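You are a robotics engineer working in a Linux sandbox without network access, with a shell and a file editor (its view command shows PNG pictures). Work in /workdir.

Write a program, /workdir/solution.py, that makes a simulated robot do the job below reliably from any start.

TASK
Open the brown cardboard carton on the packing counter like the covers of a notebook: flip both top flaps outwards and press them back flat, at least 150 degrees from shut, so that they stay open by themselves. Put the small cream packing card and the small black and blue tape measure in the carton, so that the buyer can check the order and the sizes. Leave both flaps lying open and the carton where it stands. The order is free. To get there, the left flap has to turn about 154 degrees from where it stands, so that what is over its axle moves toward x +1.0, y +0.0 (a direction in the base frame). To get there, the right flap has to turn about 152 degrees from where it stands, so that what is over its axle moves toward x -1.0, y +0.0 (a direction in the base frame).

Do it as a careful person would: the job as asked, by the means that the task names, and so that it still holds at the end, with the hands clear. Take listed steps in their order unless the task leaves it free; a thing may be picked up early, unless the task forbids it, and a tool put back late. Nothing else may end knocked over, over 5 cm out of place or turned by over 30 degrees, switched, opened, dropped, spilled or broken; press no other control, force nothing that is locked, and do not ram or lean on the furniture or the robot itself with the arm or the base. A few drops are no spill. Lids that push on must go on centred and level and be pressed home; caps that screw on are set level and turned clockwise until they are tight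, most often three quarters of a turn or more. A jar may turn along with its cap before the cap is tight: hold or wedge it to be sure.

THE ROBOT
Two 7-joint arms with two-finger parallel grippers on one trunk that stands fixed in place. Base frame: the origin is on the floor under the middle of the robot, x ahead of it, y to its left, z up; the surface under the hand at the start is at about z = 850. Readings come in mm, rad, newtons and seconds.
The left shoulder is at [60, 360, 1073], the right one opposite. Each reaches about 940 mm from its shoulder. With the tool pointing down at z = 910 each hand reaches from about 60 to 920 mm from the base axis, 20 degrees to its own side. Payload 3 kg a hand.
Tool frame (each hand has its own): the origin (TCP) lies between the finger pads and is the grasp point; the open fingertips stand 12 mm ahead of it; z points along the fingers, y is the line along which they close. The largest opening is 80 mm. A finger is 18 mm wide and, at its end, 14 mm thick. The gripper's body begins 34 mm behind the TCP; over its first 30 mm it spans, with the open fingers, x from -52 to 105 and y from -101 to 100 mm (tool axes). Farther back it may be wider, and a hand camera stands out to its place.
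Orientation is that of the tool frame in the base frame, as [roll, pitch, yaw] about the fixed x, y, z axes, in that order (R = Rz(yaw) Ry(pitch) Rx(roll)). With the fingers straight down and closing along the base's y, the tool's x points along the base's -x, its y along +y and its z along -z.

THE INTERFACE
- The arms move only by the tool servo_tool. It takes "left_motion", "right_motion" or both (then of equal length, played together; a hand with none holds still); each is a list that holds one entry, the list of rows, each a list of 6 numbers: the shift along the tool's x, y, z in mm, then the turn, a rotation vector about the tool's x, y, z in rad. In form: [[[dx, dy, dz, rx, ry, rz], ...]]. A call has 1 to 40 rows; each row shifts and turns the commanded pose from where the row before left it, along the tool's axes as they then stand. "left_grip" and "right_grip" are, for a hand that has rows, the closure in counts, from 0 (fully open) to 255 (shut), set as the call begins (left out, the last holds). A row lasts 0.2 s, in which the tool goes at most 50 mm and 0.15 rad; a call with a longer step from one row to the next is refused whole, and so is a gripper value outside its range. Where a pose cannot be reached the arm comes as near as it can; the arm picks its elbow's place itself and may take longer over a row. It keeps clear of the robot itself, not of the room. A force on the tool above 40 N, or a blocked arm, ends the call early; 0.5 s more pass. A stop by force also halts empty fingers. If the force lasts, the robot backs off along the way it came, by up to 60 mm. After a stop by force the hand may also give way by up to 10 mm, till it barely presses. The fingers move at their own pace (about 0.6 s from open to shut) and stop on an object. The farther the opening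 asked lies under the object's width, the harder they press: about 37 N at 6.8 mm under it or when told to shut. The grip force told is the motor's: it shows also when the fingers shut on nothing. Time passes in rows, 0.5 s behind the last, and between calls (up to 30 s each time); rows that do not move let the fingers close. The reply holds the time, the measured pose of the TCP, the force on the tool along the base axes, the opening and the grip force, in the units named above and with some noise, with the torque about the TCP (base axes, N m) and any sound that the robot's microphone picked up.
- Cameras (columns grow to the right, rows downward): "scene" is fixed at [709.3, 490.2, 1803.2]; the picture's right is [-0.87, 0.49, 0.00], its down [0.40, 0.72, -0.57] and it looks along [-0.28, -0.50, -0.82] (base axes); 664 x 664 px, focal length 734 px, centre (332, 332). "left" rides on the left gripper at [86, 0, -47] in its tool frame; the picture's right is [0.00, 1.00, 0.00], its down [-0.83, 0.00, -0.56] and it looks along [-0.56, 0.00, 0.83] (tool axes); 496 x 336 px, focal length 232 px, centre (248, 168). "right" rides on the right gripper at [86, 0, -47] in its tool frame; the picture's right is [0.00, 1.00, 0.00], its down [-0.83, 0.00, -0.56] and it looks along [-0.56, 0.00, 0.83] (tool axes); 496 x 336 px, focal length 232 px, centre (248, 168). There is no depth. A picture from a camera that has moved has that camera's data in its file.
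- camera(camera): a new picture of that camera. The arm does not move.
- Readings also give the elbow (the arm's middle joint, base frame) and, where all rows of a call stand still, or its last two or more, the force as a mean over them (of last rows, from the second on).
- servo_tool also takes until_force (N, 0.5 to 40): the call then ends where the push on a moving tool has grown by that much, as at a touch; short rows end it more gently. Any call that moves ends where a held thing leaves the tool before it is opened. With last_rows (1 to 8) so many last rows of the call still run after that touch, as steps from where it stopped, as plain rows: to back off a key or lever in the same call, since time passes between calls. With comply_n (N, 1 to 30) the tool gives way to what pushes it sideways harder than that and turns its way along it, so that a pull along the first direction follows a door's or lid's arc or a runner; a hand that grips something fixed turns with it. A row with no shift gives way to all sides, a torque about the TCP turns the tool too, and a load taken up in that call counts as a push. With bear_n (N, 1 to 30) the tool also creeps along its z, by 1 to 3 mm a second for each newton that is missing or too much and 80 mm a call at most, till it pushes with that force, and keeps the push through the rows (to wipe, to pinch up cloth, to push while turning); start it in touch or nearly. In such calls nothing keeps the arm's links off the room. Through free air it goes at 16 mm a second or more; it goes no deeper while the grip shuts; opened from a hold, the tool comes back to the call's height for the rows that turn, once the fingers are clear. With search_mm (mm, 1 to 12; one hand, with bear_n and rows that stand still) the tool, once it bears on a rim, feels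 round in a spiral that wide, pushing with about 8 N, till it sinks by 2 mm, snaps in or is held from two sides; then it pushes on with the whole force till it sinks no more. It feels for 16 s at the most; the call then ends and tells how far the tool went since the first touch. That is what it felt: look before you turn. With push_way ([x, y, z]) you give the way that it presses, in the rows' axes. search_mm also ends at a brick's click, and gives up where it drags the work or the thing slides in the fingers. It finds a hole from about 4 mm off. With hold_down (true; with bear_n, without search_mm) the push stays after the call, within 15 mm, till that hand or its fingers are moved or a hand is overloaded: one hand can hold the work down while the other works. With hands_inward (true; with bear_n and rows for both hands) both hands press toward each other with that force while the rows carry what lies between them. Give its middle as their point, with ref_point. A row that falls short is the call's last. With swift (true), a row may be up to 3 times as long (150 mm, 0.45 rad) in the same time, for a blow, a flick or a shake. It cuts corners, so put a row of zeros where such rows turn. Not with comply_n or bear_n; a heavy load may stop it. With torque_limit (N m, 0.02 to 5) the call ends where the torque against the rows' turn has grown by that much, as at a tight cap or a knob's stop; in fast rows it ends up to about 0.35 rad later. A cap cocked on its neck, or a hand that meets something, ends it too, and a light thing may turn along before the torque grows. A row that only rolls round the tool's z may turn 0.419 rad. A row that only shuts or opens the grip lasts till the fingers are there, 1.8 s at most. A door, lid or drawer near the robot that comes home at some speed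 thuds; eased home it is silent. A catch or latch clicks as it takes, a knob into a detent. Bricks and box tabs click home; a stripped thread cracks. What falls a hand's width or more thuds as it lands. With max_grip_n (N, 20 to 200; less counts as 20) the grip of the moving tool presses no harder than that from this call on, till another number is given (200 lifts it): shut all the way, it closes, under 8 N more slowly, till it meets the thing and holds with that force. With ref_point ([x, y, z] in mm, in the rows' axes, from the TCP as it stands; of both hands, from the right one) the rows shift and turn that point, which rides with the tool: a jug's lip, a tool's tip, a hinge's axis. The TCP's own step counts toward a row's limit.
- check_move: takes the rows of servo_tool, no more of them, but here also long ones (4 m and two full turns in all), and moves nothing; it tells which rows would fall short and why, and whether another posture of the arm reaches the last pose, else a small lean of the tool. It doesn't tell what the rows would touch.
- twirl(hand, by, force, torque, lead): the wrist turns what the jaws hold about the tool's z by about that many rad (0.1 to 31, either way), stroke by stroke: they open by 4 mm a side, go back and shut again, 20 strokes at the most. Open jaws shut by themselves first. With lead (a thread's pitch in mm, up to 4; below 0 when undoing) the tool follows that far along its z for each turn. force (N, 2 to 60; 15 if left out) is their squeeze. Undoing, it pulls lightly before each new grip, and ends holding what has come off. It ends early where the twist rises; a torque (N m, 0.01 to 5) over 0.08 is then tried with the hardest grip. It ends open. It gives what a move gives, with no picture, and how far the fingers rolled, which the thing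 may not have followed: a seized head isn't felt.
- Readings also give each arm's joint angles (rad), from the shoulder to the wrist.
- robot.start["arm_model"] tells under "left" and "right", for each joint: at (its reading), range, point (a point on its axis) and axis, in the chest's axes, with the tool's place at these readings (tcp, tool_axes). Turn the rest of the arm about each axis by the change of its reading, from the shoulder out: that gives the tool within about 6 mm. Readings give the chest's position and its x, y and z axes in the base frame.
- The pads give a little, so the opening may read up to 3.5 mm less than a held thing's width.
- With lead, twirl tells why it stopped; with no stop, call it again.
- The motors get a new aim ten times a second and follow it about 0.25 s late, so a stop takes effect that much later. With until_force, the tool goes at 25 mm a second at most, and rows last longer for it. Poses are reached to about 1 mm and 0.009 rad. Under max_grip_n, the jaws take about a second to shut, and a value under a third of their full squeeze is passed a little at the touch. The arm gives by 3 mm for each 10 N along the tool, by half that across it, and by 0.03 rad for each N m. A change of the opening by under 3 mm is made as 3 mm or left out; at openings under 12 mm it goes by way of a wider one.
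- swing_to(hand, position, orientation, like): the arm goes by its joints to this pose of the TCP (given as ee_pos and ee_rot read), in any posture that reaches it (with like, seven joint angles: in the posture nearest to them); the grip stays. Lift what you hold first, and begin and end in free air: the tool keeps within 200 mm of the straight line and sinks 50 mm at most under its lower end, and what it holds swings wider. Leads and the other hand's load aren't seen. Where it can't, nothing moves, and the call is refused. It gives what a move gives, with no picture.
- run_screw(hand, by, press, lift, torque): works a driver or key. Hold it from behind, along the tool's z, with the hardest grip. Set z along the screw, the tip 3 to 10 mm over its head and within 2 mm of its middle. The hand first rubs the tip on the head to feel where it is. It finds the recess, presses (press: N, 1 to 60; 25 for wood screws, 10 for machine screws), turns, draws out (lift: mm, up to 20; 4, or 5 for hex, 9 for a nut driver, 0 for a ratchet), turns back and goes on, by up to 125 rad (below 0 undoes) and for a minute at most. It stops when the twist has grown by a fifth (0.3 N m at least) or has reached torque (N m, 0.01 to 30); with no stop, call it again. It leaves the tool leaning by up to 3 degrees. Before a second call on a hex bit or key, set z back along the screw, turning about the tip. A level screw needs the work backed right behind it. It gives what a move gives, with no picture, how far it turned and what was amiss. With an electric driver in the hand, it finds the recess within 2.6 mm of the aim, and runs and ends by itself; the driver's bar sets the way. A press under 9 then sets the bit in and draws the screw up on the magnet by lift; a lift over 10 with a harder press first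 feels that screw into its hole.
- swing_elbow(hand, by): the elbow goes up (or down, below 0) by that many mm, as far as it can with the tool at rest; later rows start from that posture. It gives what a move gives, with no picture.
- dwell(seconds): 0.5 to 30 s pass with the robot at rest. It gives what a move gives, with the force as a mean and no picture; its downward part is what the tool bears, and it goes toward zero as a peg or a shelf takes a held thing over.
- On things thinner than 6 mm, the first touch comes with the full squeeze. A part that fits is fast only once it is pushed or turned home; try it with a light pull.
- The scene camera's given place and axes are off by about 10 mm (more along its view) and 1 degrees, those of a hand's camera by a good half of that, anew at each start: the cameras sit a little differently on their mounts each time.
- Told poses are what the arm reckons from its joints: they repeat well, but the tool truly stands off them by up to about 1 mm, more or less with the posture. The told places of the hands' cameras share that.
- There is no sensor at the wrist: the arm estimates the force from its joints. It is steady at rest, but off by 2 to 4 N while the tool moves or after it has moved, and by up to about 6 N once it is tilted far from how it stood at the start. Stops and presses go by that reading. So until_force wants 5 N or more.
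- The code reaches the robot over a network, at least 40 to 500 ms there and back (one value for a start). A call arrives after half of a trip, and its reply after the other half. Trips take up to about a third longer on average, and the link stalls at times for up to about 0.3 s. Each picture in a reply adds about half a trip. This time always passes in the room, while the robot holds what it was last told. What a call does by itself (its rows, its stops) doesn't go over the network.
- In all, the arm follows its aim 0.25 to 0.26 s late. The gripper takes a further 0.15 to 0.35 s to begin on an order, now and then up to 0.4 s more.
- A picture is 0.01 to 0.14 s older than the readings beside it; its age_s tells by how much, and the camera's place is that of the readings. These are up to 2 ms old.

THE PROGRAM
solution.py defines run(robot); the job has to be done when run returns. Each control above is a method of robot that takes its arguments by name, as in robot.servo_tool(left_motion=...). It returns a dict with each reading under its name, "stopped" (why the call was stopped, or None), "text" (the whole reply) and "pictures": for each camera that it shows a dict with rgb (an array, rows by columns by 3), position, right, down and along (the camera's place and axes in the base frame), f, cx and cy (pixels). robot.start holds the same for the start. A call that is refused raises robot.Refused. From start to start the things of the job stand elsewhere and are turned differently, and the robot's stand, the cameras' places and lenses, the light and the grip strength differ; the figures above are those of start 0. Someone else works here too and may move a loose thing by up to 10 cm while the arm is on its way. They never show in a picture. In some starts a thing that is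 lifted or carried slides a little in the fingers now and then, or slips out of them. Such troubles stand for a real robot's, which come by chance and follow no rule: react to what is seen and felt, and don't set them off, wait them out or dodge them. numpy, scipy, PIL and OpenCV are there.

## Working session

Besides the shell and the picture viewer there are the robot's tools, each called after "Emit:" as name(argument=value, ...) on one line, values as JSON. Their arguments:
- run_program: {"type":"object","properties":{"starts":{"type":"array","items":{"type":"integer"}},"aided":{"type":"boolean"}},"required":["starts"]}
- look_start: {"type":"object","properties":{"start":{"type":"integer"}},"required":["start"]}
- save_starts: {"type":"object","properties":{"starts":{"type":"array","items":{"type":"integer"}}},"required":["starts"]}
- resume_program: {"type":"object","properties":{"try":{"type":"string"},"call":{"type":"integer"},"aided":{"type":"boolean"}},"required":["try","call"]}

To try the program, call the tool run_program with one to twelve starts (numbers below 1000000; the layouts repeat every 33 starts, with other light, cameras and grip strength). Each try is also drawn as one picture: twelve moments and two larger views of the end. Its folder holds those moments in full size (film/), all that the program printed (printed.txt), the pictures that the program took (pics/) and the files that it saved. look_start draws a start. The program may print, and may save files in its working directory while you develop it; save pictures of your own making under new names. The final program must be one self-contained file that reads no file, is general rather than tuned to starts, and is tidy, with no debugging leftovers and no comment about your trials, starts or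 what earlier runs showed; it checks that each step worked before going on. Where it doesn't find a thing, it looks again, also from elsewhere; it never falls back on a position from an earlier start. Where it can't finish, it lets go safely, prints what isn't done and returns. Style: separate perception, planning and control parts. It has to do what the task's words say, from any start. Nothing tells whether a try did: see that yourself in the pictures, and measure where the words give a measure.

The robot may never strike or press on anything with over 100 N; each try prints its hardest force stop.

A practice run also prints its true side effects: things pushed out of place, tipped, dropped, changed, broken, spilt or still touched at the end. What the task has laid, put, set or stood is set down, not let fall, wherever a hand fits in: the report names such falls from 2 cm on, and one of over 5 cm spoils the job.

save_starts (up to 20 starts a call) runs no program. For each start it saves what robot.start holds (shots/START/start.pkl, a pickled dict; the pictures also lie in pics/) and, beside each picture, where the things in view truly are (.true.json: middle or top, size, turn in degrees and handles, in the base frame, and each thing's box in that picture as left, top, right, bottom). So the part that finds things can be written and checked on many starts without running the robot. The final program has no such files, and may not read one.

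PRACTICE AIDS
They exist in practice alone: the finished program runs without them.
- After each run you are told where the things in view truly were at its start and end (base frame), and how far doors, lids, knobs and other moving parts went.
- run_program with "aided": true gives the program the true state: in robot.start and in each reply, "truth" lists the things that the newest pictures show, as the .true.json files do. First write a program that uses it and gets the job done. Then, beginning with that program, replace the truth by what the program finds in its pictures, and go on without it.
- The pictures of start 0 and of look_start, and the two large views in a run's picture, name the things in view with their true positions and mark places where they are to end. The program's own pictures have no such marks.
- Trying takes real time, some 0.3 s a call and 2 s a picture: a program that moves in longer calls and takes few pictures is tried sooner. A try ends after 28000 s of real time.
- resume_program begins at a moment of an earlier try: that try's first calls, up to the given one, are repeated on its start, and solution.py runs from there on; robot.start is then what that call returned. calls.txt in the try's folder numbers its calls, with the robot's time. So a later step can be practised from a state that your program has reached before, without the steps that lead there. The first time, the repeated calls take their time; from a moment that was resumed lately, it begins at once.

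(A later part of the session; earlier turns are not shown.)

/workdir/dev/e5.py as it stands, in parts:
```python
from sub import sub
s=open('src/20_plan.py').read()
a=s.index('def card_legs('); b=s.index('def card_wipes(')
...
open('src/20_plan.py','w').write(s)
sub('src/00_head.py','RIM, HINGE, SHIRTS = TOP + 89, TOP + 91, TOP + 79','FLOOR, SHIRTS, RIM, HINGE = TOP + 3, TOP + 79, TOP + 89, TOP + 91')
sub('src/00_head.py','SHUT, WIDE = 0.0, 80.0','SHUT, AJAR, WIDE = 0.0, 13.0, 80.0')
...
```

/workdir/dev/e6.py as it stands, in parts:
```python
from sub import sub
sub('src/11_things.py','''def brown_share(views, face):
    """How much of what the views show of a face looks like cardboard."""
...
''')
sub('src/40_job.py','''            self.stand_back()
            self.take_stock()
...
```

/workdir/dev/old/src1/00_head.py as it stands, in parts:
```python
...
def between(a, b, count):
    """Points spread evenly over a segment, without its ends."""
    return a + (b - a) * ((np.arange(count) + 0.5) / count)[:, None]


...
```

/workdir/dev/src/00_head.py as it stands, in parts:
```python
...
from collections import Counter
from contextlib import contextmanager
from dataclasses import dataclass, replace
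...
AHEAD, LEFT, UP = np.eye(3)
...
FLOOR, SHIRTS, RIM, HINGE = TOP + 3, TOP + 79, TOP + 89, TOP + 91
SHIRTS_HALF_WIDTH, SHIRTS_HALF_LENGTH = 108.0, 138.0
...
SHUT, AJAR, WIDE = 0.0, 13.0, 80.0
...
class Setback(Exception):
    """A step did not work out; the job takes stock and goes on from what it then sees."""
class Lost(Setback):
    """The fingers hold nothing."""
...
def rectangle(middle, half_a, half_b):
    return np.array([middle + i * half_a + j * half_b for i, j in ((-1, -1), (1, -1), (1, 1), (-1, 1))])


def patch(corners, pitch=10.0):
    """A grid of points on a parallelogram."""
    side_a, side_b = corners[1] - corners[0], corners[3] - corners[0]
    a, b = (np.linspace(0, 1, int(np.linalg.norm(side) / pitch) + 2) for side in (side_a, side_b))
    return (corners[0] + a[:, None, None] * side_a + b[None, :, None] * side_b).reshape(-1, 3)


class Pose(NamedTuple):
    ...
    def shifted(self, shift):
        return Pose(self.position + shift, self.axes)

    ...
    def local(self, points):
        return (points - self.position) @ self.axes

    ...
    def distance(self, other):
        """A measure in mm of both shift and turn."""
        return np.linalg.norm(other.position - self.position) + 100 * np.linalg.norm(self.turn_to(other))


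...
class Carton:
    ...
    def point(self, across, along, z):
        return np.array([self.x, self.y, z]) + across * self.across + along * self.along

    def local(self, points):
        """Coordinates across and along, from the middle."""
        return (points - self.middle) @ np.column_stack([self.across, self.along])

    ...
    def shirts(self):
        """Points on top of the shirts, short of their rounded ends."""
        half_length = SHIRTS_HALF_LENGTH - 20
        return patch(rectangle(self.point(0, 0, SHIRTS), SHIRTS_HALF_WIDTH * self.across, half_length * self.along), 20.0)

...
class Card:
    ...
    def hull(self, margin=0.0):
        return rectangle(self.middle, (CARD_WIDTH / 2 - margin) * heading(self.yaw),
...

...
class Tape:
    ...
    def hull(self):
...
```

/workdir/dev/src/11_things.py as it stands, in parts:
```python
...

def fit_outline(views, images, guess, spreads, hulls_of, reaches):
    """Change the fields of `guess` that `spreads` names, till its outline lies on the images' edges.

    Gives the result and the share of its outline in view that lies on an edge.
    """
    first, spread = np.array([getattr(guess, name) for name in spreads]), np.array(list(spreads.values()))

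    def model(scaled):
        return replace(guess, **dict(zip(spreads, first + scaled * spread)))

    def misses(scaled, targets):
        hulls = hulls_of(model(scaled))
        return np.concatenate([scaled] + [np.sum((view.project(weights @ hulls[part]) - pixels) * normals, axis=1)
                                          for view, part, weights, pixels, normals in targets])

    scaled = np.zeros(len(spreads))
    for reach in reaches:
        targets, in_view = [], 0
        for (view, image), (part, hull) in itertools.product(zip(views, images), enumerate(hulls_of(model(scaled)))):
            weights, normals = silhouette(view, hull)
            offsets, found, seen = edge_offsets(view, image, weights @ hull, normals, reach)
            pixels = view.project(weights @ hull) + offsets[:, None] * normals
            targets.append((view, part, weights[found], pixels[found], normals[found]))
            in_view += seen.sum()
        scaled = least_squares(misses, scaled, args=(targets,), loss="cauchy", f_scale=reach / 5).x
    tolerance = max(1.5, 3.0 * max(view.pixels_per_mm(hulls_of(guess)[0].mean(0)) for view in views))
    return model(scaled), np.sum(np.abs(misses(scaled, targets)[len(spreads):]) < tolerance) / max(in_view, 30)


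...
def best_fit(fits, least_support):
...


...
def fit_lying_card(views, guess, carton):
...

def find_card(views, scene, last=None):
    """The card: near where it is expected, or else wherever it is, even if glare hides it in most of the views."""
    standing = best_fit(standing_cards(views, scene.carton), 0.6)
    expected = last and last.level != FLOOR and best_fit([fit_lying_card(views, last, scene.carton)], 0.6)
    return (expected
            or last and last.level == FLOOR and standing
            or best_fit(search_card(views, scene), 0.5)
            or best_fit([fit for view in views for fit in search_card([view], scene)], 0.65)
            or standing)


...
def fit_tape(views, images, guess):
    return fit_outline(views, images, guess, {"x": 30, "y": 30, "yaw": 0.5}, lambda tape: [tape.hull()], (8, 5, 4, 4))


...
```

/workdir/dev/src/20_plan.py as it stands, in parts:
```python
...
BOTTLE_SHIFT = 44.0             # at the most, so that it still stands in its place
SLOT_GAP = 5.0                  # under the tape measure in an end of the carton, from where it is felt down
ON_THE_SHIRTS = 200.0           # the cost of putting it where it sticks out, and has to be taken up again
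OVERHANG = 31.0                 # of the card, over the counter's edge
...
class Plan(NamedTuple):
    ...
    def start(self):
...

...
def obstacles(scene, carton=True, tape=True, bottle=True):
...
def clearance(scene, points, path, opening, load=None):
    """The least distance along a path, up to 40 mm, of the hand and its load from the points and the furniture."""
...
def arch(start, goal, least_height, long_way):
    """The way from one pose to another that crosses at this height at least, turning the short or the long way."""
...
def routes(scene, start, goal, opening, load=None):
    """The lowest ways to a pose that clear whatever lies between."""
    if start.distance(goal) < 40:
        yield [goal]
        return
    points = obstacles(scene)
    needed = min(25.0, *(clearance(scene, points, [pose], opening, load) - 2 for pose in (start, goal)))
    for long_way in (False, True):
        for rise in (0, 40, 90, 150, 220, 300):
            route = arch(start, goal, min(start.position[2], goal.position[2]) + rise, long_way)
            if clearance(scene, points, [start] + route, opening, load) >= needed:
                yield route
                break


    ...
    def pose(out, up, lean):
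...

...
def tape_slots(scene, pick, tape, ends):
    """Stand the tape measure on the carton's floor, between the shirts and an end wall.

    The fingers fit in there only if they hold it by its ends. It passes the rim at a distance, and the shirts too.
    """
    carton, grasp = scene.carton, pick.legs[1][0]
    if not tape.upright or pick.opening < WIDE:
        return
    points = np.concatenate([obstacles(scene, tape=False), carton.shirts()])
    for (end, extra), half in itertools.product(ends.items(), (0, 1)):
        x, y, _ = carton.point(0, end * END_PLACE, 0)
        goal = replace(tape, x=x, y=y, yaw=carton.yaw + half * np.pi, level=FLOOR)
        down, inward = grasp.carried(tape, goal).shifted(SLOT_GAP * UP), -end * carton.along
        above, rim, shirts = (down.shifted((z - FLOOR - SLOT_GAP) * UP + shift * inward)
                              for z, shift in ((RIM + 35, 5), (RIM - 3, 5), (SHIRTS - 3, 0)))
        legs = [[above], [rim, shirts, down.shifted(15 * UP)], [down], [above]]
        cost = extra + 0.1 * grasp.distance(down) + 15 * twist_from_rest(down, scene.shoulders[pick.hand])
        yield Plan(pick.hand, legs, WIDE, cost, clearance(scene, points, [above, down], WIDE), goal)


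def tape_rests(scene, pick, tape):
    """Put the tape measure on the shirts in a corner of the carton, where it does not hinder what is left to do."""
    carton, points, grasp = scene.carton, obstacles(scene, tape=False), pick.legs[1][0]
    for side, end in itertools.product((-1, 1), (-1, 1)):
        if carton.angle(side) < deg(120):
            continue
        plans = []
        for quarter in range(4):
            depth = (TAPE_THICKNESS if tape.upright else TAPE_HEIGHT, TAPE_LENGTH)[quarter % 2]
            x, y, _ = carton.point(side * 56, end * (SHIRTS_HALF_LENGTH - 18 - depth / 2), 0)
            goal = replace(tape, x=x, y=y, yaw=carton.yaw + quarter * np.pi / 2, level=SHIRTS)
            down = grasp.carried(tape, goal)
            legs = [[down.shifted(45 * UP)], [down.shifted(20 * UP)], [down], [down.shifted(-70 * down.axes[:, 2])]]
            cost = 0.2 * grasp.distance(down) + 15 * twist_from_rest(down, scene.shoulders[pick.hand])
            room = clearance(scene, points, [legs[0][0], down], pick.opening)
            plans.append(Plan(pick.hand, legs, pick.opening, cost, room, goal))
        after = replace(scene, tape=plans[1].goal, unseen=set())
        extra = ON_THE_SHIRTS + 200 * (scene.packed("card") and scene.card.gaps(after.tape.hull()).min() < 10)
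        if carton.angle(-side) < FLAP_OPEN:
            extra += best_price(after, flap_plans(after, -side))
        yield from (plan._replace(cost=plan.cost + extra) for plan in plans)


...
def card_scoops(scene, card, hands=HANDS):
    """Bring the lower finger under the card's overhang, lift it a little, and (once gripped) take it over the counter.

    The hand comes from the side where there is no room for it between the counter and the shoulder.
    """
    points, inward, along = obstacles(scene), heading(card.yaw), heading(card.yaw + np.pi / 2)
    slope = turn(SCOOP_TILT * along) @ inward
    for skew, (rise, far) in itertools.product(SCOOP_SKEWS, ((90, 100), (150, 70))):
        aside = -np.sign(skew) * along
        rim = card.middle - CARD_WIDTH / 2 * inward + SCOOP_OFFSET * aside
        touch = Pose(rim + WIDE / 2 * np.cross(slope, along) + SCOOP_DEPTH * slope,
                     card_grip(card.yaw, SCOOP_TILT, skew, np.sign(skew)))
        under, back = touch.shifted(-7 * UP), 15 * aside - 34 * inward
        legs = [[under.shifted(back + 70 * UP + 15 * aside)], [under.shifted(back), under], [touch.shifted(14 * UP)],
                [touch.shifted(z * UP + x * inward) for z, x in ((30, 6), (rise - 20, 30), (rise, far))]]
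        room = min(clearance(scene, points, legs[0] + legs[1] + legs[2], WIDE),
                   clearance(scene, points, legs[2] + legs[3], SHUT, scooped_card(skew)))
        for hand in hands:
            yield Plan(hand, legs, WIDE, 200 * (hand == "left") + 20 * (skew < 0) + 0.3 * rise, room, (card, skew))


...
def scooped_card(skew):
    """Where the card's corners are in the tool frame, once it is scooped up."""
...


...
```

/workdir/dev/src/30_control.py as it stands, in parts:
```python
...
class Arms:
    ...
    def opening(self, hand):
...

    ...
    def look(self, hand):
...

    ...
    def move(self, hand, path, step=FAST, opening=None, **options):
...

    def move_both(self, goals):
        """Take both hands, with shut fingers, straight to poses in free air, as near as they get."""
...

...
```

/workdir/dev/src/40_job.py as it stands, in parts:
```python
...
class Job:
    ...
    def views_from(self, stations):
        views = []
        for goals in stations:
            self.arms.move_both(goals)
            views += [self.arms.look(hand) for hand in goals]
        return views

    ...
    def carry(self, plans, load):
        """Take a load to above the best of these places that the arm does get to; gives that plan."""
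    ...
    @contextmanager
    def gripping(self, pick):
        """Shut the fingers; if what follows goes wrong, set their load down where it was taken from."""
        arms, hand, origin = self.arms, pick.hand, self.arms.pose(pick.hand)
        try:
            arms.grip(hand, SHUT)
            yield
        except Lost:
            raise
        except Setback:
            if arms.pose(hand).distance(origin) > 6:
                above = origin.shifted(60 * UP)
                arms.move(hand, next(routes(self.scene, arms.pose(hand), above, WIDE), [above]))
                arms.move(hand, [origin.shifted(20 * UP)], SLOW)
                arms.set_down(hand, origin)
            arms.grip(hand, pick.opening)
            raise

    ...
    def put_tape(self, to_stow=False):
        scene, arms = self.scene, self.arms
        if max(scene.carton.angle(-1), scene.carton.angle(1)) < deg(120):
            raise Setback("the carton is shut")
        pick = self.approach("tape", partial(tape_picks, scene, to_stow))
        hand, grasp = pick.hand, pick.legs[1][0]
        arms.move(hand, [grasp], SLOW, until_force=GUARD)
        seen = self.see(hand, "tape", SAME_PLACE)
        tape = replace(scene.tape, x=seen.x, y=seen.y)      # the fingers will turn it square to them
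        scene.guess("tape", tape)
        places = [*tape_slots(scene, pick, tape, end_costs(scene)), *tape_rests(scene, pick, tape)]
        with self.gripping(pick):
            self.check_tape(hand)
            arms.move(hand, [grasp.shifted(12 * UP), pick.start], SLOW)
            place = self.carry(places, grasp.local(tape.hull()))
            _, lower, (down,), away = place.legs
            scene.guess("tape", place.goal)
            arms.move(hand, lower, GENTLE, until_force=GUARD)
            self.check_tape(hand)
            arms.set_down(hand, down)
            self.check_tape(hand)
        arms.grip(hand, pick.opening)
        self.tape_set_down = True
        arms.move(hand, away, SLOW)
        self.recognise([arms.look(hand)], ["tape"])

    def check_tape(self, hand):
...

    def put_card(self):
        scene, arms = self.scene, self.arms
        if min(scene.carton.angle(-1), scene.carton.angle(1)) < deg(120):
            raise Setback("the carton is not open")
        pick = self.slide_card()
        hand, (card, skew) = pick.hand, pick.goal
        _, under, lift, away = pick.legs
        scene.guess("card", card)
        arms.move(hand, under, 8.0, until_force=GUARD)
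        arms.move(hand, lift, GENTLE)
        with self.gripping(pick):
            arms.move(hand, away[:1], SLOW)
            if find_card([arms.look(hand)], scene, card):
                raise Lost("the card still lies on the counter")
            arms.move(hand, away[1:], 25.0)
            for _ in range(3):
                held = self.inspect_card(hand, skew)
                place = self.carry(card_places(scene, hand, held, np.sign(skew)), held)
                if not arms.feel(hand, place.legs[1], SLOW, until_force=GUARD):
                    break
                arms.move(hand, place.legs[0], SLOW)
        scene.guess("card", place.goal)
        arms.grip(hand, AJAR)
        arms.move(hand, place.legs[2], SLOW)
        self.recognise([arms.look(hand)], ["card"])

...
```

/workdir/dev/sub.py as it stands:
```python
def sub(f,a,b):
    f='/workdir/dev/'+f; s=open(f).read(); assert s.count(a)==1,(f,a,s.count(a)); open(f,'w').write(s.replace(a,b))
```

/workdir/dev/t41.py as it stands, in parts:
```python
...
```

```bash
cd /workdir/dev && cp -r src old/src_049 && cat > e1.py <<'EOF'
from sub import sub
sub('src/20_plan.py','''    """The lowest ways to a pose that clear whatever lies between."""
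    if start.distance(goal) < 40:
        yield [goal]
        return
    points = obstacles(scene)
    needed = min(25.0, *(clearance(scene, points, [pose], opening, load) - 2 for pose in (start, goal)))
    for long_way in (False, True):
        for rise in (0, 40, 90, 150, 220, 300):
            route = arch(start, goal, min(start.position[2], goal.position[2]) + rise, long_way)
            if clearance(scene, points, [start] + route, opening, load) >= needed:
                yield route
                break
''','''    """Ways to a pose that clear whatever lies between: for each way of turning, the roomiest and the lowest."""
    if start.distance(goal) < 40:
        yield [goal]
        return
    room = partial(clearance, scene, obstacles(scene), opening=opening, load=load)
    at_start, at_goal = (min(25.0, room([pose]) - 2) for pose in (start, goal))
    for long_way in (False, True):
        ways, merits = [], []
        for rise in (0, 40, 90, 150, 220, 300):
            route = arch(start, goal, min(start.position[2], goal.position[2]) + rise, long_way)
            up, across, down = (min(room(part), 25.0) for part in ([start, route[0]], route[:-1], route[-2:]))
            if up >= min(at_start, 4) and across >= min(at_start, at_goal) and down >= at_goal:
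                ways.append(route)
                merits.append(up + across - rise / 30)
                if across == 25:
                    break
        if ways:
            yield from (ways[index] for index in sorted({0, np.argmax(merits)}, reverse=True))
''')
sub('src/20_plan.py','''SLOT_GAP = 5.0                  # under the tape measure in an end of the carton, from where it is felt down
''','''SLIDE = 35.0                    # how far the tape measure may slide down in the fingers, and still be held
SLOT_GAP = 5.0                  # under it, where it is expected to touch down in an end of the carton
''')
sub('src/20_plan.py','''for z, shift in ((RIM + 35, 5), (RIM - 3, 5), (SHIRTS - 3, 0)))
        legs = [[above], [rim, shirts, down.shifted(15 * UP)], [down], [above]]''','''for z, shift in ((RIM + SLIDE + 20, 5), (RIM - 3, 5), (SHIRTS - 3, 0)))
        legs = [[above], [rim, shirts, down.shifted(SLIDE * UP)], [down], [above]]''')
sub('src/20_plan.py','''            legs = [[down.shifted(45 * UP)], [down.shifted(20 * UP)], [down], [down.shifted(-70 * down.axes[:, 2])]]
''','''            near = down.shifted(SLIDE * UP)
            legs = [[near.shifted(35 * UP)], [near], [down], [down.shifted(-70 * down.axes[:, 2])]]
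''')
sub('src/20_plan.py','''        room = min(clearance(scene, points, legs[0] + legs[1] + legs[2], WIDE),
                   clearance(scene, points, legs[2] + legs[3], SHUT, scooped_card(skew)))''','''        held = legs[2] + legs[3] + [legs[3][-1].shifted(100 * UP)]
        room = min(clearance(scene, points, legs[0] + legs[1] + legs[2], WIDE),
                   clearance(scene, points, held, SHUT, scooped_card(skew)))''')
sub('src/11_things.py','''def fit_outline(views, images, guess, spreads, hulls_of, reaches):
    """Change the fields of `guess` that `spreads` names, till its outline lies on the images' edges.

    Gives the result and the share of its outline in view that lies on an edge.
''','''def fit_outline(views, images, guess, spreads, hulls_of, reaches, fewest=30):
    """Change the fields of `guess` that `spreads` names, till its outline lies on the images' edges.

    Gives the result and the share of its outline's points in view (`fewest` at least) that lie on an edge.
''')
sub('src/11_things.py','/ max(in_view, 30)','/ max(in_view, fewest)')
sub('src/11_things.py','''    return fit_outline(views, images, guess, {"x": 30, "y": 30, "yaw": 0.5}, lambda tape: [tape.hull()], (8, 5, 4, 4))
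''','''    spreads = {"x": 30, "y": 30, "yaw": 0.5}
    return fit_outline(views, images, guess, spreads, lambda tape: [tape.hull()], (8, 5, 4, 4), fewest=20)
''')
sub('src/11_things.py','''def find_card(views, scene, last=None):''','''def card_near(views, scene, place):
    return best_fit([fit_lying_card(views, place, scene.carton)], 0.6)


def find_card(views, scene, last=None):''')
sub('src/11_things.py','''    expected = last and last.level != FLOOR and best_fit([fit_lying_card(views, last, scene.carton)], 0.6)
    return (expected
            or last and last.level == FLOOR and standing
''','''    return (last and (standing if last.level == FLOOR else card_near(views, scene, last))
''')
sub('src/40_job.py','''            if find_card([arms.look(hand)], scene, card):
                raise Lost("the card still lies on the counter")''','''            if card_near([arms.look(hand)], scene, card):
                raise Setback("the card still lies on the counter")''')
sub('src/40_job.py','''    def gripping(self, pick):''','''    def gripping(self, pick, load):''')
sub('src/40_job.py','''                above = origin.shifted(60 * UP)
                arms.move(hand, next(routes(self.scene, arms.pose(hand), above, WIDE), [above]))
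                arms.move(hand, [origin.shifted(20 * UP)], SLOW)
''','''                here, above = arms.pose(hand), origin.shifted(2 * SLIDE * UP)
                ways = routes(self.scene, here, above, arms.opening(hand), load)
                arms.move(hand, next(ways, arch(here, above, HINGE + 150, False)), 30.0)
                arms.move(hand, [origin.shifted(SLIDE * UP)], SLOW)
''')
sub('src/40_job.py','''        with self.gripping(pick):
            self.check_tape(hand)''','''        load = grasp.local(np.concatenate([tape.hull(), tape.hull() - SLIDE * UP]))
        with self.gripping(pick, load):
            self.check_tape(hand)''')
sub('src/40_job.py','''self.carry(places, grasp.local(tape.hull()))''','''self.carry(places, load)''')
sub('src/40_job.py','''        with self.gripping(pick):
            arms.move(hand, away[:1], SLOW)''','''        with self.gripping(pick, scooped_card(skew)):
            arms.move(hand, away[:1], SLOW)''')
sub('src/40_job.py','''            self.arms.move_both(goals)
''','''            with suppress(Setback):
                self.arms.move_both(goals)
''')
sub('src/00_head.py','from contextlib import contextmanager','from contextlib import contextmanager, suppress')
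sub('src/00_head.py','''        half_length = SHIRTS_HALF_LENGTH - 20
        return patch(rectangle(self.point(0, 0, SHIRTS), SHIRTS_HALF_WIDTH * self.across, half_length * self.along), 20.0)''','''        halves = SHIRTS_HALF_WIDTH * self.across, (SHIRTS_HALF_LENGTH - 20) * self.along
        return patch(rectangle(self.point(0, 0, SHIRTS), *halves), 20.0)''')
EOF
python3 e1.py && cd .. && sh dev/mk.sh && awk 'length>120{print FILENAME":"FNR}' dev/src/*.py; cat >> dev/t41.py <<'EOF'
t=time.time(); print([[np.round(x.position[2]) for x in r] for r in routes(sc,start,q.start,0.,load)],time.time()-t)
EOF
python3 dev/t41.py
```

```text
2033 solution.py
-40.0 12.860800942983303 86.41759717105009 [ 368.6 -191.7 1026.4]
-40.0 6.479125895700339 87.56262231289898 [ 398.6 -191.6  966.4]
-46.0 6.3761199770021335 87.8716400689936 [ 398.6 -191.6  966.4]
-46.0 6.3761199770021335 105.8716400689936 [ 368.6 -191.7 1026.4]
-29.999999999999996 19.246684536664308 122.27979717564564 [ 368.6 -191.7 1026.4]
-29.999999999999996 4.563689369239001 191.41810160075153 [ 398.6 -191.6  966.4]
start 27.646965624163585 40.0 27.646965624163585
[ 498.5  145.2 1060. ] 40.0 [(False, 0, 1), (False, 40, 28), (False, 90, 28), (False, 150, 28), (False, 220, 28), (False, 300, 28)]
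[ 498.5  145.2 1060. ] 40.0 [(False, 0, 0), (False, 40, 28), (False, 90, 28), (False, 150, 28), (False, 220, 28), (False, 300, 28)]
[ 498.5  145.2 1060. ] 40.0 [(False, 0, 0), (False, 40, 28), (False, 90, 28), (False, 150, 28), (False, 220, 28), (False, 300, 28)]
[ 465.7  107.4 1060. ] 40.0 [(False, 0, 2), (False, 40, 28), (False, 90, 28), (False, 150, 28), (False, 220, 28), (False, 300, 28)]
[ 465.7  107.4 1060. ] 36.0991085184532 [(False, 0, 2), (False, 40, 28), (False, 90, 28), (False, 150, 28), (False, 220, 28), (False, 300, 28)]
[ 465.7  107.4 1060. ] 40.0 [(False, 0, 1), (False, 40, 28), (False, 90, 28), (False, 150, 28), (False, 220, 28), (False, 300, 28)]
0 27.646965624163585
5 27.60579594872037
10 28.286962914998448
20 31.580658490584774
30 36.82270858392985
40 40.0
60 40.0
80 40.0
[[np.float64(1066.0), np.float64(1066.0), np.float64(1066.0), np.float64(1066.0), np.float64(1066.0), np.float64(1060.0)], [np.float64(1116.0), np.float64(1116.0), np.float64(1116.0), np.float64(1116.0), np.float64(1116.0), np.float64(1060.0)]] 0.05690646171569824
```

Emit:
run_program(starts=[6,12,17,31,2,3,4,5,7,8,9,10], aided=true)

```text
start 6: the program ran to its end; ended at 452 s after 323 calls; force stops 0; side effects: none; picture: runs/051_start6/film.png
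truly, at the start (base frame, mm): left flap middle [645.0, 139.0, 952.0], turned to 10.8 degrees (shut 0.0, open 170.0); right flap middle [615.0, 19.0, 954.0], turned to 12.9 degrees (shut 0.0, open 170.0); packing card middle [510.0, -370.0, 850.0], turned -90.0 degrees; unsealed red-marked Brivenn t-shirt carton middle [630.0, 79.0, 895.0], turned -104.0 degrees; tape measure middle [633.0, 372.0, 883.0], turned 65.0 degrees; rubber stamp middle [680.0, -280.0, 889.0], turned -90.0 degrees; bagged t-shirt middle [631.0, 77.0, 917.0]; bagged t-shirt middle [629.0, 79.0, 892.0]
truly, at the end (base frame, mm): left flap middle [671.0, 249.0, 955.0], turned to 166.1 degrees (shut 0.0, open 170.0); right flap middle [588.0, -91.0, 954.0], turned to 167.2 degrees (shut 0.0, open 170.0); packing card middle [772.0, 36.0, 890.0], turned -105.0 degrees; unsealed red-marked Brivenn t-shirt carton middle [630.0, 79.0, 895.0], turned -104.0 degrees; tape measure middle [475.0, 118.0, 887.0], turned 76.0 degrees; rubber stamp middle [680.0, -280.0, 889.0], turned -90.0 degrees
truly, parts that move: left flap turns from 0 (shut) to 170 (open) degrees: 10.8 at the start, 3.1 to 166.1 on the way, 166.1 at the end; right flap turns from 0 (shut) to 170 (open) degrees: 12.9 at the start, 12.9 to 167.2 on the way, 167.2 at the end; cash box key turns from 0 (shut) to 90 (open) degrees: 0 at the start, 0 to 0 on the way, 0 at the end; top packing counter drawer slides from 0 (shut) to 488 (open) mm: 0 at the start, 0 to 0 on the way, 0 at the end; iron heat dial turns from 0 (shut) to 270 (open) degrees: 0 at the start, 0 to 0 on the way, 0 at the end; cash box lid turns from 0 (shut) to 105 (open) degrees: -0 at the start, -0 to -0 on the way, -0 at the end
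put the card in: the card is not in sight
put the card in: the card is not in sight
put the card in: the card is not in sight
put the card in: the card is not in sight
put the card in: the card is not in sight
put the card in: the card is not in sight
put the card in: the card is not in sight
Not done: put the card in

start 12: the program ran to its end; ended at 287 s after 155 calls; force stops 0; side effects: none; picture: runs/051_start12/film.png
truly, at the start (base frame, mm): left flap middle [684.0, -97.0, 952.0], turned to 10.8 degrees (shut 0.0, open 170.0); right flap middle [642.0, 20.0, 954.0], turned to 12.9 degrees (shut 0.0, open 170.0); packing card middle [560.0, -470.0, 850.0], turned -90.0 degrees; unsealed red-marked Brivenn t-shirt carton middle [663.0, -39.0, 895.0], turned 110.0 degrees; tape measure middle [706.0, 213.0, 883.0], turned 3.0 degrees; bagged t-shirt middle [660.0, -38.0, 917.0]
truly, at the end (base frame, mm): left flap middle [723.0, -203.0, 953.0], turned to 167.7 degrees (shut 0.0, open 170.0); right flap middle [603.0, 125.0, 956.0], turned to 165.1 degrees (shut 0.0, open 170.0); packing card middle [512.0, -106.0, 888.0], turned -70.0 degrees; unsealed red-marked Brivenn t-shirt carton middle [663.0, -38.0, 895.0], turned 110.0 degrees; tape measure middle [815.0, 19.0, 887.0], turned 112.0 degrees
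truly, parts that move: left flap turns from 0 (shut) to 170 (open) degrees: 10.8 at the start, 10.8 to 167.7 on the way, 167.7 at the end; right flap turns from 0 (shut) to 170 (open) degrees: 12.9 at the start, 1.3 to 165.1 on the way, 165.1 at the end; top packing counter drawer slides from 0 (shut) to 488 (open) mm: 0 at the start, 0 to 0 on the way, 0 at the end; cash box key turns from 0 (shut) to 90 (open) degrees: 0 at the start, 0 to 0 on the way, 0 at the end; cash box lid turns from 0 (shut) to 105 (open) degrees: -0 at the start, -0 to -0 on the way, -0 at the end; iron heat dial turns from 0 (shut) to 270 (open) degrees: 0 at the start, 0 to 0 on the way, 0 at the end
Done.

start 17: the program ran to its end; ended at 266 s after 141 calls; force stops 0; side effects: none; picture: runs/051_start17/film.png
truly, at the start (base frame, mm): left flap middle [635.0, 102.0, 952.0], turned to 10.8 degrees (shut 0.0, open 170.0); right flap middle [591.0, -14.0, 954.0], turned to 12.9 degrees (shut 0.0, open 170.0); packing card middle [510.0, -420.0, 850.0], turned -90.0 degrees; unsealed red-marked Brivenn t-shirt carton middle [613.0, 44.0, 895.0], turned -110.0 degrees; tape measure middle [602.0, 289.0, 883.0], turned -87.0 degrees; bagged t-shirt middle [614.0, 42.0, 917.0]; bagged t-shirt middle [612.0, 43.0, 892.0]; rubber stamp middle [680.0, -330.0, 889.0], turned -90.0 degrees; bagged t-shirt middle [610.0, 45.0, 867.0]
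truly, at the end (base frame, mm): left flap middle [672.0, 207.0, 955.0], turned to 166.2 degrees (shut 0.0, open 170.0); right flap middle [554.0, -122.0, 954.0], turned to 167.1 degrees (shut 0.0, open 170.0); packing card middle [476.0, 99.0, 890.0], turned 69.0 degrees; unsealed red-marked Brivenn t-shirt carton middle [613.0, 43.0, 895.0], turned -110.0 degrees; tape measure middle [767.0, -14.0, 887.0], turned 70.0 degrees
truly, parts that move: left flap turns from 0 (shut) to 170 (open) degrees: 10.8 at the start, 3.7 to 166.2 on the way, 166.2 at the end; right flap turns from 0 (shut) to 170 (open) degrees: 12.9 at the start, 12.9 to 167.1 on the way, 167.1 at the end; top packing counter drawer slides from 0 (shut) to 488 (open) mm: 0 at the start, 0 to 0 on the way, 0 at the end; iron heat dial turns from 0 (shut) to 270 (open) degrees: 0 at the start, 0 to 0 on the way, 0 at the end; cash box key turns from 0 (shut) to 90 (open) degrees: 0 at the start, 0 to 0 on the way, 0 at the end; cash box lid turns from 0 (shut) to 105 (open) degrees: -0 at the start, -0 to -0 on the way, -0 at the end
Done.

start 31: the program ran to its end; ended at 277 s after 154 calls; force stops 0; side effects: none; picture: runs/051_start31/film.png
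truly, at the start (base frame, mm): left flap middle [539.0, 109.0, 952.0], turned to 10.8 degrees (shut 0.0, open 170.0); right flap middle [457.0, 202.0, 954.0], turned to 12.9 degrees (shut 0.0, open 170.0); packing card middle [410.0, -270.0, 850.0], turned -90.0 degrees; unsealed red-marked Brivenn t-shirt carton middle [498.0, 155.0, 895.0], turned 131.0 degrees; tape measure middle [475.0, 489.0, 883.0], turned -156.0 degrees; lid middle [800.0, 250.0, 1060.0], turned -90.0 degrees; bagged t-shirt middle [495.0, 155.0, 917.0]; rubber stamp middle [580.0, -180.0, 889.0], turned -90.0 degrees; bagged t-shirt middle [498.0, 156.0, 892.0]; iron plug middle [885.0, 590.0, 1050.0], turned -90.0 degrees; bagged t-shirt middle [501.0, 157.0, 867.0]; water bottle middle [800.0, 250.0, 956.0], turned -90.0 degrees
truly, at the end (base frame, mm): left flap middle [613.0, 21.0, 953.0], turned to 167.9 degrees (shut 0.0, open 170.0); right flap middle [385.0, 286.0, 955.0], turned to 165.7 degrees (shut 0.0, open 170.0); packing card middle [392.0, 30.0, 886.0], turned -49.0 degrees; unsealed red-marked Brivenn t-shirt carton middle [499.0, 154.0, 895.0], turned 131.0 degrees; tape measure middle [622.0, 262.0, 887.0], turned 130.0 degrees
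truly, parts that move: left flap turns from 0 (shut) to 170 (open) degrees: 10.8 at the start, 10.8 to 167.9 on the way, 167.9 at the end; right flap turns from 0 (shut) to 170 (open) degrees: 12.9 at the start, 0.3 to 165.7 on the way, 165.7 at the end; cash box key turns from 0 (shut) to 90 (open) degrees: 0 at the start, 0 to 0 on the way, 0 at the end; cash box lid turns from 0 (shut) to 105 (open) degrees: -0 at the start, -0 to -0 on the way, -0 at the end; top packing counter drawer slides from 0 (shut) to 488 (open) mm: 0 at the start, 0 to 0 on the way, 0 at the end
Done.

start 2: the program ran to its end; ended at 261 s after 153 calls; force stops 0; side effects: none; picture: runs/051_start2/film.png
truly, at the start (base frame, mm): left flap middle [582.0, 50.0, 952.0], turned to 10.8 degrees (shut 0.0, open 170.0); right flap middle [458.0, 50.0, 954.0], turned to 12.9 degrees (shut 0.0, open 170.0); packing card middle [410.0, -370.0, 850.0], turned -90.0 degrees; unsealed red-marked Brivenn t-shirt carton middle [520.0, 50.0, 895.0], turned -180.0 degrees; tape measure middle [469.0, 274.0, 883.0], turned 171.0 degrees; rubber stamp middle [580.0, -280.0, 889.0], turned -90.0 degrees; ink pad middle [760.0, -270.0, 858.0], turned -90.0 degrees; lid middle [800.0, 150.0, 1060.0], turned -90.0 degrees; bagged t-shirt middle [518.0, 48.0, 917.0]; tape dispenser middle [810.0, -70.0, 886.0], turned -90.0 degrees; bagged t-shirt middle [519.0, 51.0, 892.0]; bagged t-shirt middle [520.0, 53.0, 867.0]; cash box lid middle [741.0, -510.0, 913.0], turned to -0.0 degrees (shut 0.0, open 105.0)
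truly, at the end (base frame, mm): left flap middle [691.0, 50.0, 951.0], turned to 169.8 degrees (shut 0.0, open 170.0); right flap middle [341.0, 50.0, 956.0], turned to 165.2 degrees (shut 0.0, open 170.0); packing card middle [518.0, -103.0, 892.0], turned -1.0 degrees; unsealed red-marked Brivenn t-shirt carton middle [515.0, 50.0, 895.0], turned -180.0 degrees; tape measure middle [514.0, 213.0, 887.0], turned 1.0 degrees; rubber stamp middle [580.0, -280.0, 889.0], turned -90.0 degrees
truly, parts that move: left flap turns from 0 (shut) to 170 (open) degrees: 10.8 at the start, 10.8 to 169.8 on the way, 169.8 at the end; right flap turns from 0 (shut) to 170 (open) degrees: 12.9 at the start, -0 to 165.2 on the way, 165.2 at the end; cash box lid turns from 0 (shut) to 105 (open) degrees: -0 at the start, -0 to -0 on the way, -0 at the end; cash box key turns from 0 (shut) to 90 (open) degrees: 0 at the start, 0 to 0 on the way, 0 at the end; top packing counter drawer slides from 0 (shut) to 488 (open) mm: 0 at the start, 0 to 0 on the way, 0 at the end
put the tape measure in: the tape is not where it was
Done.

start 3: the program ran to its end; ended at 259 s after 138 calls; force stops 0; side effects: none; picture: runs/051_start3/film.png
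truly, at the start (base frame, mm): left flap middle [667.0, 61.0, 952.0], turned to 10.8 degrees (shut 0.0, open 170.0); right flap middle [543.0, 56.0, 954.0], turned to 12.9 degrees (shut 0.0, open 170.0); packing card middle [460.0, -370.0, 850.0], turned -90.0 degrees; unsealed red-marked Brivenn t-shirt carton middle [605.0, 58.0, 895.0], turned -178.0 degrees; tape measure middle [424.0, 362.0, 883.0], turned 119.0 degrees; bagged t-shirt middle [603.0, 56.0, 917.0]; rubber stamp middle [630.0, -280.0, 889.0], turned -90.0 degrees; lid middle [850.0, 150.0, 1060.0], turned -90.0 degrees; bagged t-shirt middle [604.0, 59.0, 892.0]; bagged t-shirt middle [605.0, 61.0, 867.0]
truly, at the end (base frame, mm): left flap middle [776.0, 67.0, 952.0], turned to 169.2 degrees (shut 0.0, open 170.0); right flap middle [427.0, 50.0, 955.0], turned to 165.8 degrees (shut 0.0, open 170.0); packing card middle [614.0, -106.0, 888.0], turned 3.0 degrees; unsealed red-marked Brivenn t-shirt carton middle [601.0, 59.0, 895.0], turned -177.0 degrees; tape measure middle [593.0, 223.0, 887.0], turned 3.0 degrees; rubber stamp middle [630.0, -280.0, 889.0], turned -90.0 degrees
truly, parts that move: left flap turns from 0 (shut) to 170 (open) degrees: 10.8 at the start, 10.7 to 169.2 on the way, 169.2 at the end; right flap turns from 0 (shut) to 170 (open) degrees: 12.9 at the start, -0 to 165.8 on the way, 165.8 at the end; cash box key turns from 0 (shut) to 90 (open) degrees: 0 at the start, 0 to 0 on the way, 0 at the end; cash box lid turns from 0 (shut) to 105 (open) degrees: -0 at the start, -0 to -0 on the way, -0 at the end; top packing counter drawer slides from 0 (shut) to 488 (open) mm: 0 at the start, 0 to 0 on the way, 0 at the end
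Done.

start 4: the program ran to its end; ended at 276 s after 141 calls; force stops 0; side effects: none; picture: runs/051_start4/film.png
truly, at the start (base frame, mm): left flap middle [596.0, 57.0, 952.0], turned to 10.8 degrees (shut 0.0, open 170.0); right flap middle [472.0, 63.0, 954.0], turned to 12.9 degrees (shut 0.0, open 170.0); packing card middle [410.0, -420.0, 850.0], turned -90.0 degrees; unsealed red-marked Brivenn t-shirt carton middle [534.0, 60.0, 895.0], turned 177.0 degrees; tape measure middle [344.0, 210.0, 883.0], turned 18.0 degrees; lid middle [800.0, 100.0, 1060.0], turned -90.0 degrees; iron plug middle [885.0, 440.0, 1050.0], turned -90.0 degrees; pen pot middle [810.0, 360.0, 899.0], turned -90.0 degrees; tumbler middle [800.0, 220.0, 896.0], turned -90.0 degrees; water bottle middle [800.0, 100.0, 956.0], turned -90.0 degrees; bagged t-shirt middle [532.0, 58.0, 917.0]; iron cord middle [824.0, 474.0, 901.0]; bagged t-shirt middle [533.0, 61.0, 892.0]; rubber stamp middle [580.0, -330.0, 889.0], turned -90.0 degrees; bagged t-shirt middle [534.0, 63.0, 867.0]
truly, at the end (base frame, mm): left flap middle [707.0, 50.0, 954.0], turned to 166.8 degrees (shut 0.0, open 170.0); right flap middle [358.0, 71.0, 955.0], turned to 166.2 degrees (shut 0.0, open 170.0); packing card middle [496.0, -103.0, 888.0], turned -3.0 degrees; unsealed red-marked Brivenn t-shirt carton middle [532.0, 60.0, 895.0], turned 177.0 degrees; tape measure middle [541.0, 223.0, 887.0], turned -2.0 degrees; rubber stamp middle [580.0, -330.0, 889.0], turned -90.0 degrees
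truly, parts that move: left flap turns from 0 (shut) to 170 (open) degrees: 10.8 at the start, 10.8 to 166.8 on the way, 166.8 at the end; right flap turns from 0 (shut) to 170 (open) degrees: 12.9 at the start, -0 to 166.2 on the way, 166.2 at the end; cash box key turns from 0 (shut) to 90 (open) degrees: 0 at the start, 0 to 0 on the way, 0 at the end; cash box lid turns from 0 (shut) to 105 (open) degrees: -0 at the start, -0 to -0 on the way, -0 at the end; iron heat dial turns from 0 (shut) to 270 (open) degrees: 0 at the start, 0 to 0 on the way, 0 at the end; top packing counter drawer slides from 0 (shut) to 488 (open) mm: 0 at the start, 0 to 0 on the way, 0 at the end
Done.

start 5: the program ran to its end; ended at 254 s after 152 calls; force stops 0; side effects: none; picture: runs/051_start5/film.png
truly, at the start (base frame, mm): left flap middle [632.0, 68.0, 952.0], turned to 10.8 degrees (shut 0.0, open 170.0); right flap middle [532.0, -6.0, 954.0], turned to 12.9 degrees (shut 0.0, open 170.0); packing card middle [460.0, -370.0, 850.0], turned -90.0 degrees; unsealed red-marked Brivenn t-shirt carton middle [582.0, 31.0, 895.0], turned -144.0 degrees; tape measure middle [637.0, 382.0, 883.0], turned 116.0 degrees; rubber stamp middle [630.0, -280.0, 889.0], turned -90.0 degrees; lid middle [850.0, 150.0, 1060.0], turned -90.0 degrees; ink pad middle [810.0, -270.0, 858.0], turned -90.0 degrees; bagged t-shirt middle [582.0, 28.0, 917.0]; cash box key middle [706.0, -509.0, 886.0], turned to 0.0 degrees (shut 0.0, open 90.0); cash box lid middle [791.0, -510.0, 913.0], turned to -0.0 degrees (shut 0.0, open 105.0); iron plug middle [935.0, 490.0, 1050.0], turned -90.0 degrees; cash box middle [790.0, -510.0, 880.0], turned 90.0 degrees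; water bottle middle [850.0, 150.0, 956.0], turned -90.0 degrees; tape dispenser middle [860.0, -70.0, 886.0], turned -90.0 degrees
truly, at the end (base frame, mm): left flap middle [721.0, 133.0, 952.0], turned to 168.8 degrees (shut 0.0, open 170.0); right flap middle [439.0, -73.0, 955.0], turned to 165.5 degrees (shut 0.0, open 170.0); packing card middle [661.0, -95.0, 890.0], turned -144.0 degrees; unsealed red-marked Brivenn t-shirt carton middle [580.0, 30.0, 895.0], turned -144.0 degrees; tape measure middle [481.0, 161.0, 887.0], turned 36.0 degrees; rubber stamp middle [630.0, -280.0, 889.0], turned -90.0 degrees
truly, parts that move: left flap turns from 0 (shut) to 170 (open) degrees: 10.8 at the start, 10.8 to 169 on the way, 168.8 at the end; right flap turns from 0 (shut) to 170 (open) degrees: 12.9 at the start, -0 to 165.5 on the way, 165.5 at the end; cash box key turns from 0 (shut) to 90 (open) degrees: 0 at the start, 0 to 0 on the way, 0 at the end; cash box lid turns from 0 (shut) to 105 (open) degrees: -0 at the start, -0 to -0 on the way, -0 at the end; top packing counter drawer slides from 0 (shut) to 488 (open) mm: 0 at the start, 0 to 0 on the way, 0 at the end
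put the card in: the card is not where it was
Done.

start 7: the program ran to its end; ended at 284 s after 139 calls; force stops 0; side effects: none; picture: runs/051_start7/film.png
truly, at the start (base frame, mm): left flap middle [648.0, 66.0, 952.0], turned to 10.8 degrees (shut 0.0, open 170.0); right flap middle [531.0, 108.0, 954.0], turned to 12.9 degrees (shut 0.0, open 170.0); packing card middle [460.0, -370.0, 850.0], turned -90.0 degrees; unsealed red-marked Brivenn t-shirt carton middle [590.0, 87.0, 895.0], turned 161.0 degrees; tape measure middle [541.0, 390.0, 883.0], turned -151.0 degrees; bagged t-shirt middle [588.0, 86.0, 917.0]; rubber stamp middle [630.0, -280.0, 889.0], turned -90.0 degrees; bagged t-shirt middle [589.0, 88.0, 892.0]
truly, at the end (base frame, mm): left flap middle [755.0, 29.0, 951.0], turned to 170.0 degrees (shut 0.0, open 170.0); right flap middle [425.0, 145.0, 955.0], turned to 165.4 degrees (shut 0.0, open 170.0); packing card middle [503.0, -58.0, 889.0], turned -19.0 degrees; unsealed red-marked Brivenn t-shirt carton middle [589.0, 87.0, 895.0], turned 161.0 degrees; tape measure middle [641.0, 240.0, 887.0], turned -20.0 degrees; rubber stamp middle [630.0, -280.0, 889.0], turned -90.0 degrees
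truly, parts that move: left flap turns from 0 (shut) to 170 (open) degrees: 10.8 at the start, 10.8 to 170 on the way, 170 at the end; right flap turns from 0 (shut) to 170 (open) degrees: 12.9 at the start, 0.4 to 165.4 on the way, 165.4 at the end; cash box key turns from 0 (shut) to 90 (open) degrees: 0 at the start, 0 to 0 on the way, 0 at the end; cash box lid turns from 0 (shut) to 105 (open) degrees: -0 at the start, -0 to -0 on the way, -0 at the end; iron heat dial turns from 0 (shut) to 270 (open) degrees: 0 at the start, 0 to 0 on the way, 0 at the end; top packing counter drawer slides from 0 (shut) to 488 (open) mm: 0 at the start, 0 to 0 on the way, 0 at the end
Done.

start 8: the program ran to its end; ended at 206 s after 120 calls; force stops 0; side effects: none; picture: runs/051_start8/film.png
truly, at the start (base frame, mm): left flap middle [492.0, 30.0, 952.0], turned to 10.8 degrees (shut 0.0, open 170.0); right flap middle [406.0, 119.0, 954.0], turned to 12.9 degrees (shut 0.0, open 170.0); packing card middle [360.0, -370.0, 850.0], turned -90.0 degrees; unsealed red-marked Brivenn t-shirt carton middle [449.0, 74.0, 895.0], turned 134.0 degrees; tape measure middle [640.0, 385.0, 883.0], turned -116.0 degrees; lid middle [750.0, 150.0, 1060.0], turned -90.0 degrees; bagged t-shirt middle [446.0, 74.0, 917.0]; bagged t-shirt middle [449.0, 75.0, 892.0]; bagged t-shirt middle [451.0, 76.0, 867.0]; rubber stamp middle [530.0, -280.0, 889.0], turned -90.0 degrees; water bottle middle [750.0, 150.0, 956.0], turned -90.0 degrees; ink pad middle [710.0, -270.0, 858.0], turned -90.0 degrees; tumbler middle [750.0, 270.0, 896.0], turned -90.0 degrees; tape dispenser middle [760.0, -70.0, 886.0], turned -90.0 degrees
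truly, at the end (base frame, mm): left flap middle [569.0, -52.0, 953.0], turned to 168.3 degrees (shut 0.0, open 170.0); right flap middle [328.0, 201.0, 956.0], turned to 164.5 degrees (shut 0.0, open 170.0); packing card middle [321.0, -32.0, 889.0], turned -46.0 degrees; unsealed red-marked Brivenn t-shirt carton middle [448.0, 75.0, 895.0], turned 134.0 degrees; tape measure middle [567.0, 185.0, 887.0], turned 133.0 degrees
truly, parts that move: left flap turns from 0 (shut) to 170 (open) degrees: 10.8 at the start, 10.8 to 168.3 on the way, 168.3 at the end; right flap turns from 0 (shut) to 170 (open) degrees: 12.9 at the start, 0.2 to 164.5 on the way, 164.5 at the end; cash box key turns from 0 (shut) to 90 (open) degrees: 0 at the start, 0 to 0 on the way, 0 at the end; cash box lid turns from 0 (shut) to 105 (open) degrees: -0 at the start, -0 to -0 on the way, -0 at the end; top packing counter drawer slides from 0 (shut) to 488 (open) mm: 0 at the start, 0 to 0 on the way, 0 at the end; iron heat dial turns from 0 (shut) to 270 (open) degrees: 0 at the start, 0 to 0 on the way, 0 at the end
Done.

start 9: the program ran to its end; ended at 227 s after 120 calls; force stops 0; side effects: none; picture: runs/051_start9/film.png
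truly, at the start (base frame, mm): left flap middle [570.0, 160.0, 952.0], turned to 10.8 degrees (shut 0.0, open 170.0); right flap middle [452.0, 120.0, 954.0], turned to 12.9 degrees (shut 0.0, open 170.0); packing card middle [410.0, -270.0, 850.0], turned -90.0 degrees; unsealed red-marked Brivenn t-shirt carton middle [511.0, 140.0, 895.0], turned -161.0 degrees; tape measure middle [523.0, 477.0, 883.0], turned 178.0 degrees; lid middle [800.0, 250.0, 1060.0], turned -90.0 degrees; bagged t-shirt middle [510.0, 137.0, 917.0]; bagged t-shirt middle [510.0, 140.0, 892.0]; bagged t-shirt middle [510.0, 143.0, 867.0]; water bottle middle [800.0, 250.0, 956.0], turned -90.0 degrees; tumbler middle [800.0, 370.0, 896.0], turned -90.0 degrees; rubber stamp middle [580.0, -180.0, 889.0], turned -90.0 degrees
truly, at the end (base frame, mm): left flap middle [675.0, 195.0, 951.0], turned to 169.5 degrees (shut 0.0, open 170.0); right flap middle [343.0, 84.0, 955.0], turned to 165.4 degrees (shut 0.0, open 170.0); packing card middle [457.0, 278.0, 890.0], turned 19.0 degrees; unsealed red-marked Brivenn t-shirt carton middle [509.0, 139.0, 895.0], turned -161.0 degrees; tape measure middle [559.0, -16.0, 887.0], turned -161.0 degrees; rubber stamp middle [580.0, -180.0, 889.0], turned -90.0 degrees
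truly, parts that move: left flap turns from 0 (shut) to 170 (open) degrees: 10.8 at the start, 10.8 to 169.5 on the way, 169.5 at the end; right flap turns from 0 (shut) to 170 (open) degrees: 12.9 at the start, -0 to 165.4 on the way, 165.4 at the end; cash box key turns from 0 (shut) to 90 (open) degrees: 0 at the start, 0 to 0 on the way, 0 at the end; cash box lid turns from 0 (shut) to 105 (open) degrees: -0 at the start, -0 to -0 on the way, -0 at the end; iron heat dial turns from 0 (shut) to 270 (open) degrees: 0 at the start, 0 to 0 on the way, 0 at the end; top packing counter drawer slides from 0 (shut) to 488 (open) mm: 0 at the start, 0 to 0 on the way, 0 at the end
Done.

start 10: the program ran to its end; ended at 255 s after 138 calls; force stops 0; side effects: none; picture: runs/051_start10/film.png
truly, at the start (base frame, mm): left flap middle [734.0, -36.0, 952.0], turned to 10.8 degrees (shut 0.0, open 170.0); right flap middle [610.0, -32.0, 954.0], turned to 12.9 degrees (shut 0.0, open 170.0); packing card middle [510.0, -420.0, 850.0], turned -90.0 degrees; unsealed red-marked Brivenn t-shirt carton middle [672.0, -34.0, 895.0], turned 178.0 degrees; tape measure middle [471.0, 300.0, 883.0], turned -10.0 degrees; bagged t-shirt middle [670.0, -36.0, 917.0]; bagged t-shirt middle [671.0, -33.0, 892.0]; rubber stamp middle [680.0, -330.0, 889.0], turned -90.0 degrees; lid middle [900.0, 100.0, 1060.0], turned -90.0 degrees; bagged t-shirt middle [672.0, -31.0, 867.0]
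truly, at the end (base frame, mm): left flap middle [844.0, -42.0, 951.0], turned to 170.0 degrees (shut 0.0, open 170.0); right flap middle [494.0, -25.0, 956.0], turned to 165.2 degrees (shut 0.0, open 170.0); packing card middle [672.0, -199.0, 888.0], turned -3.0 degrees; unsealed red-marked Brivenn t-shirt carton middle [669.0, -33.0, 895.0], turned 177.0 degrees; tape measure middle [675.0, 129.0, 887.0], turned -2.0 degrees; rubber stamp middle [680.0, -330.0, 889.0], turned -90.0 degrees
truly, parts that move: left flap turns from 0 (shut) to 170 (open) degrees: 10.8 at the start, 10.8 to 170 on the way, 170 at the end; right flap turns from 0 (shut) to 170 (open) degrees: 12.9 at the start, 0.3 to 165.2 on the way, 165.2 at the end; cash box key turns from 0 (shut) to 90 (open) degrees: 0 at the start, 0 to 0 on the way, 0 at the end; cash box lid turns from 0 (shut) to 105 (open) degrees: -0 at the start, -0 to -0 on the way, -0 at the end; top packing counter drawer slides from 0 (shut) to 488 (open) mm: 0 at the start, 0 to 0 on the way, 0 at the end
Done.
```

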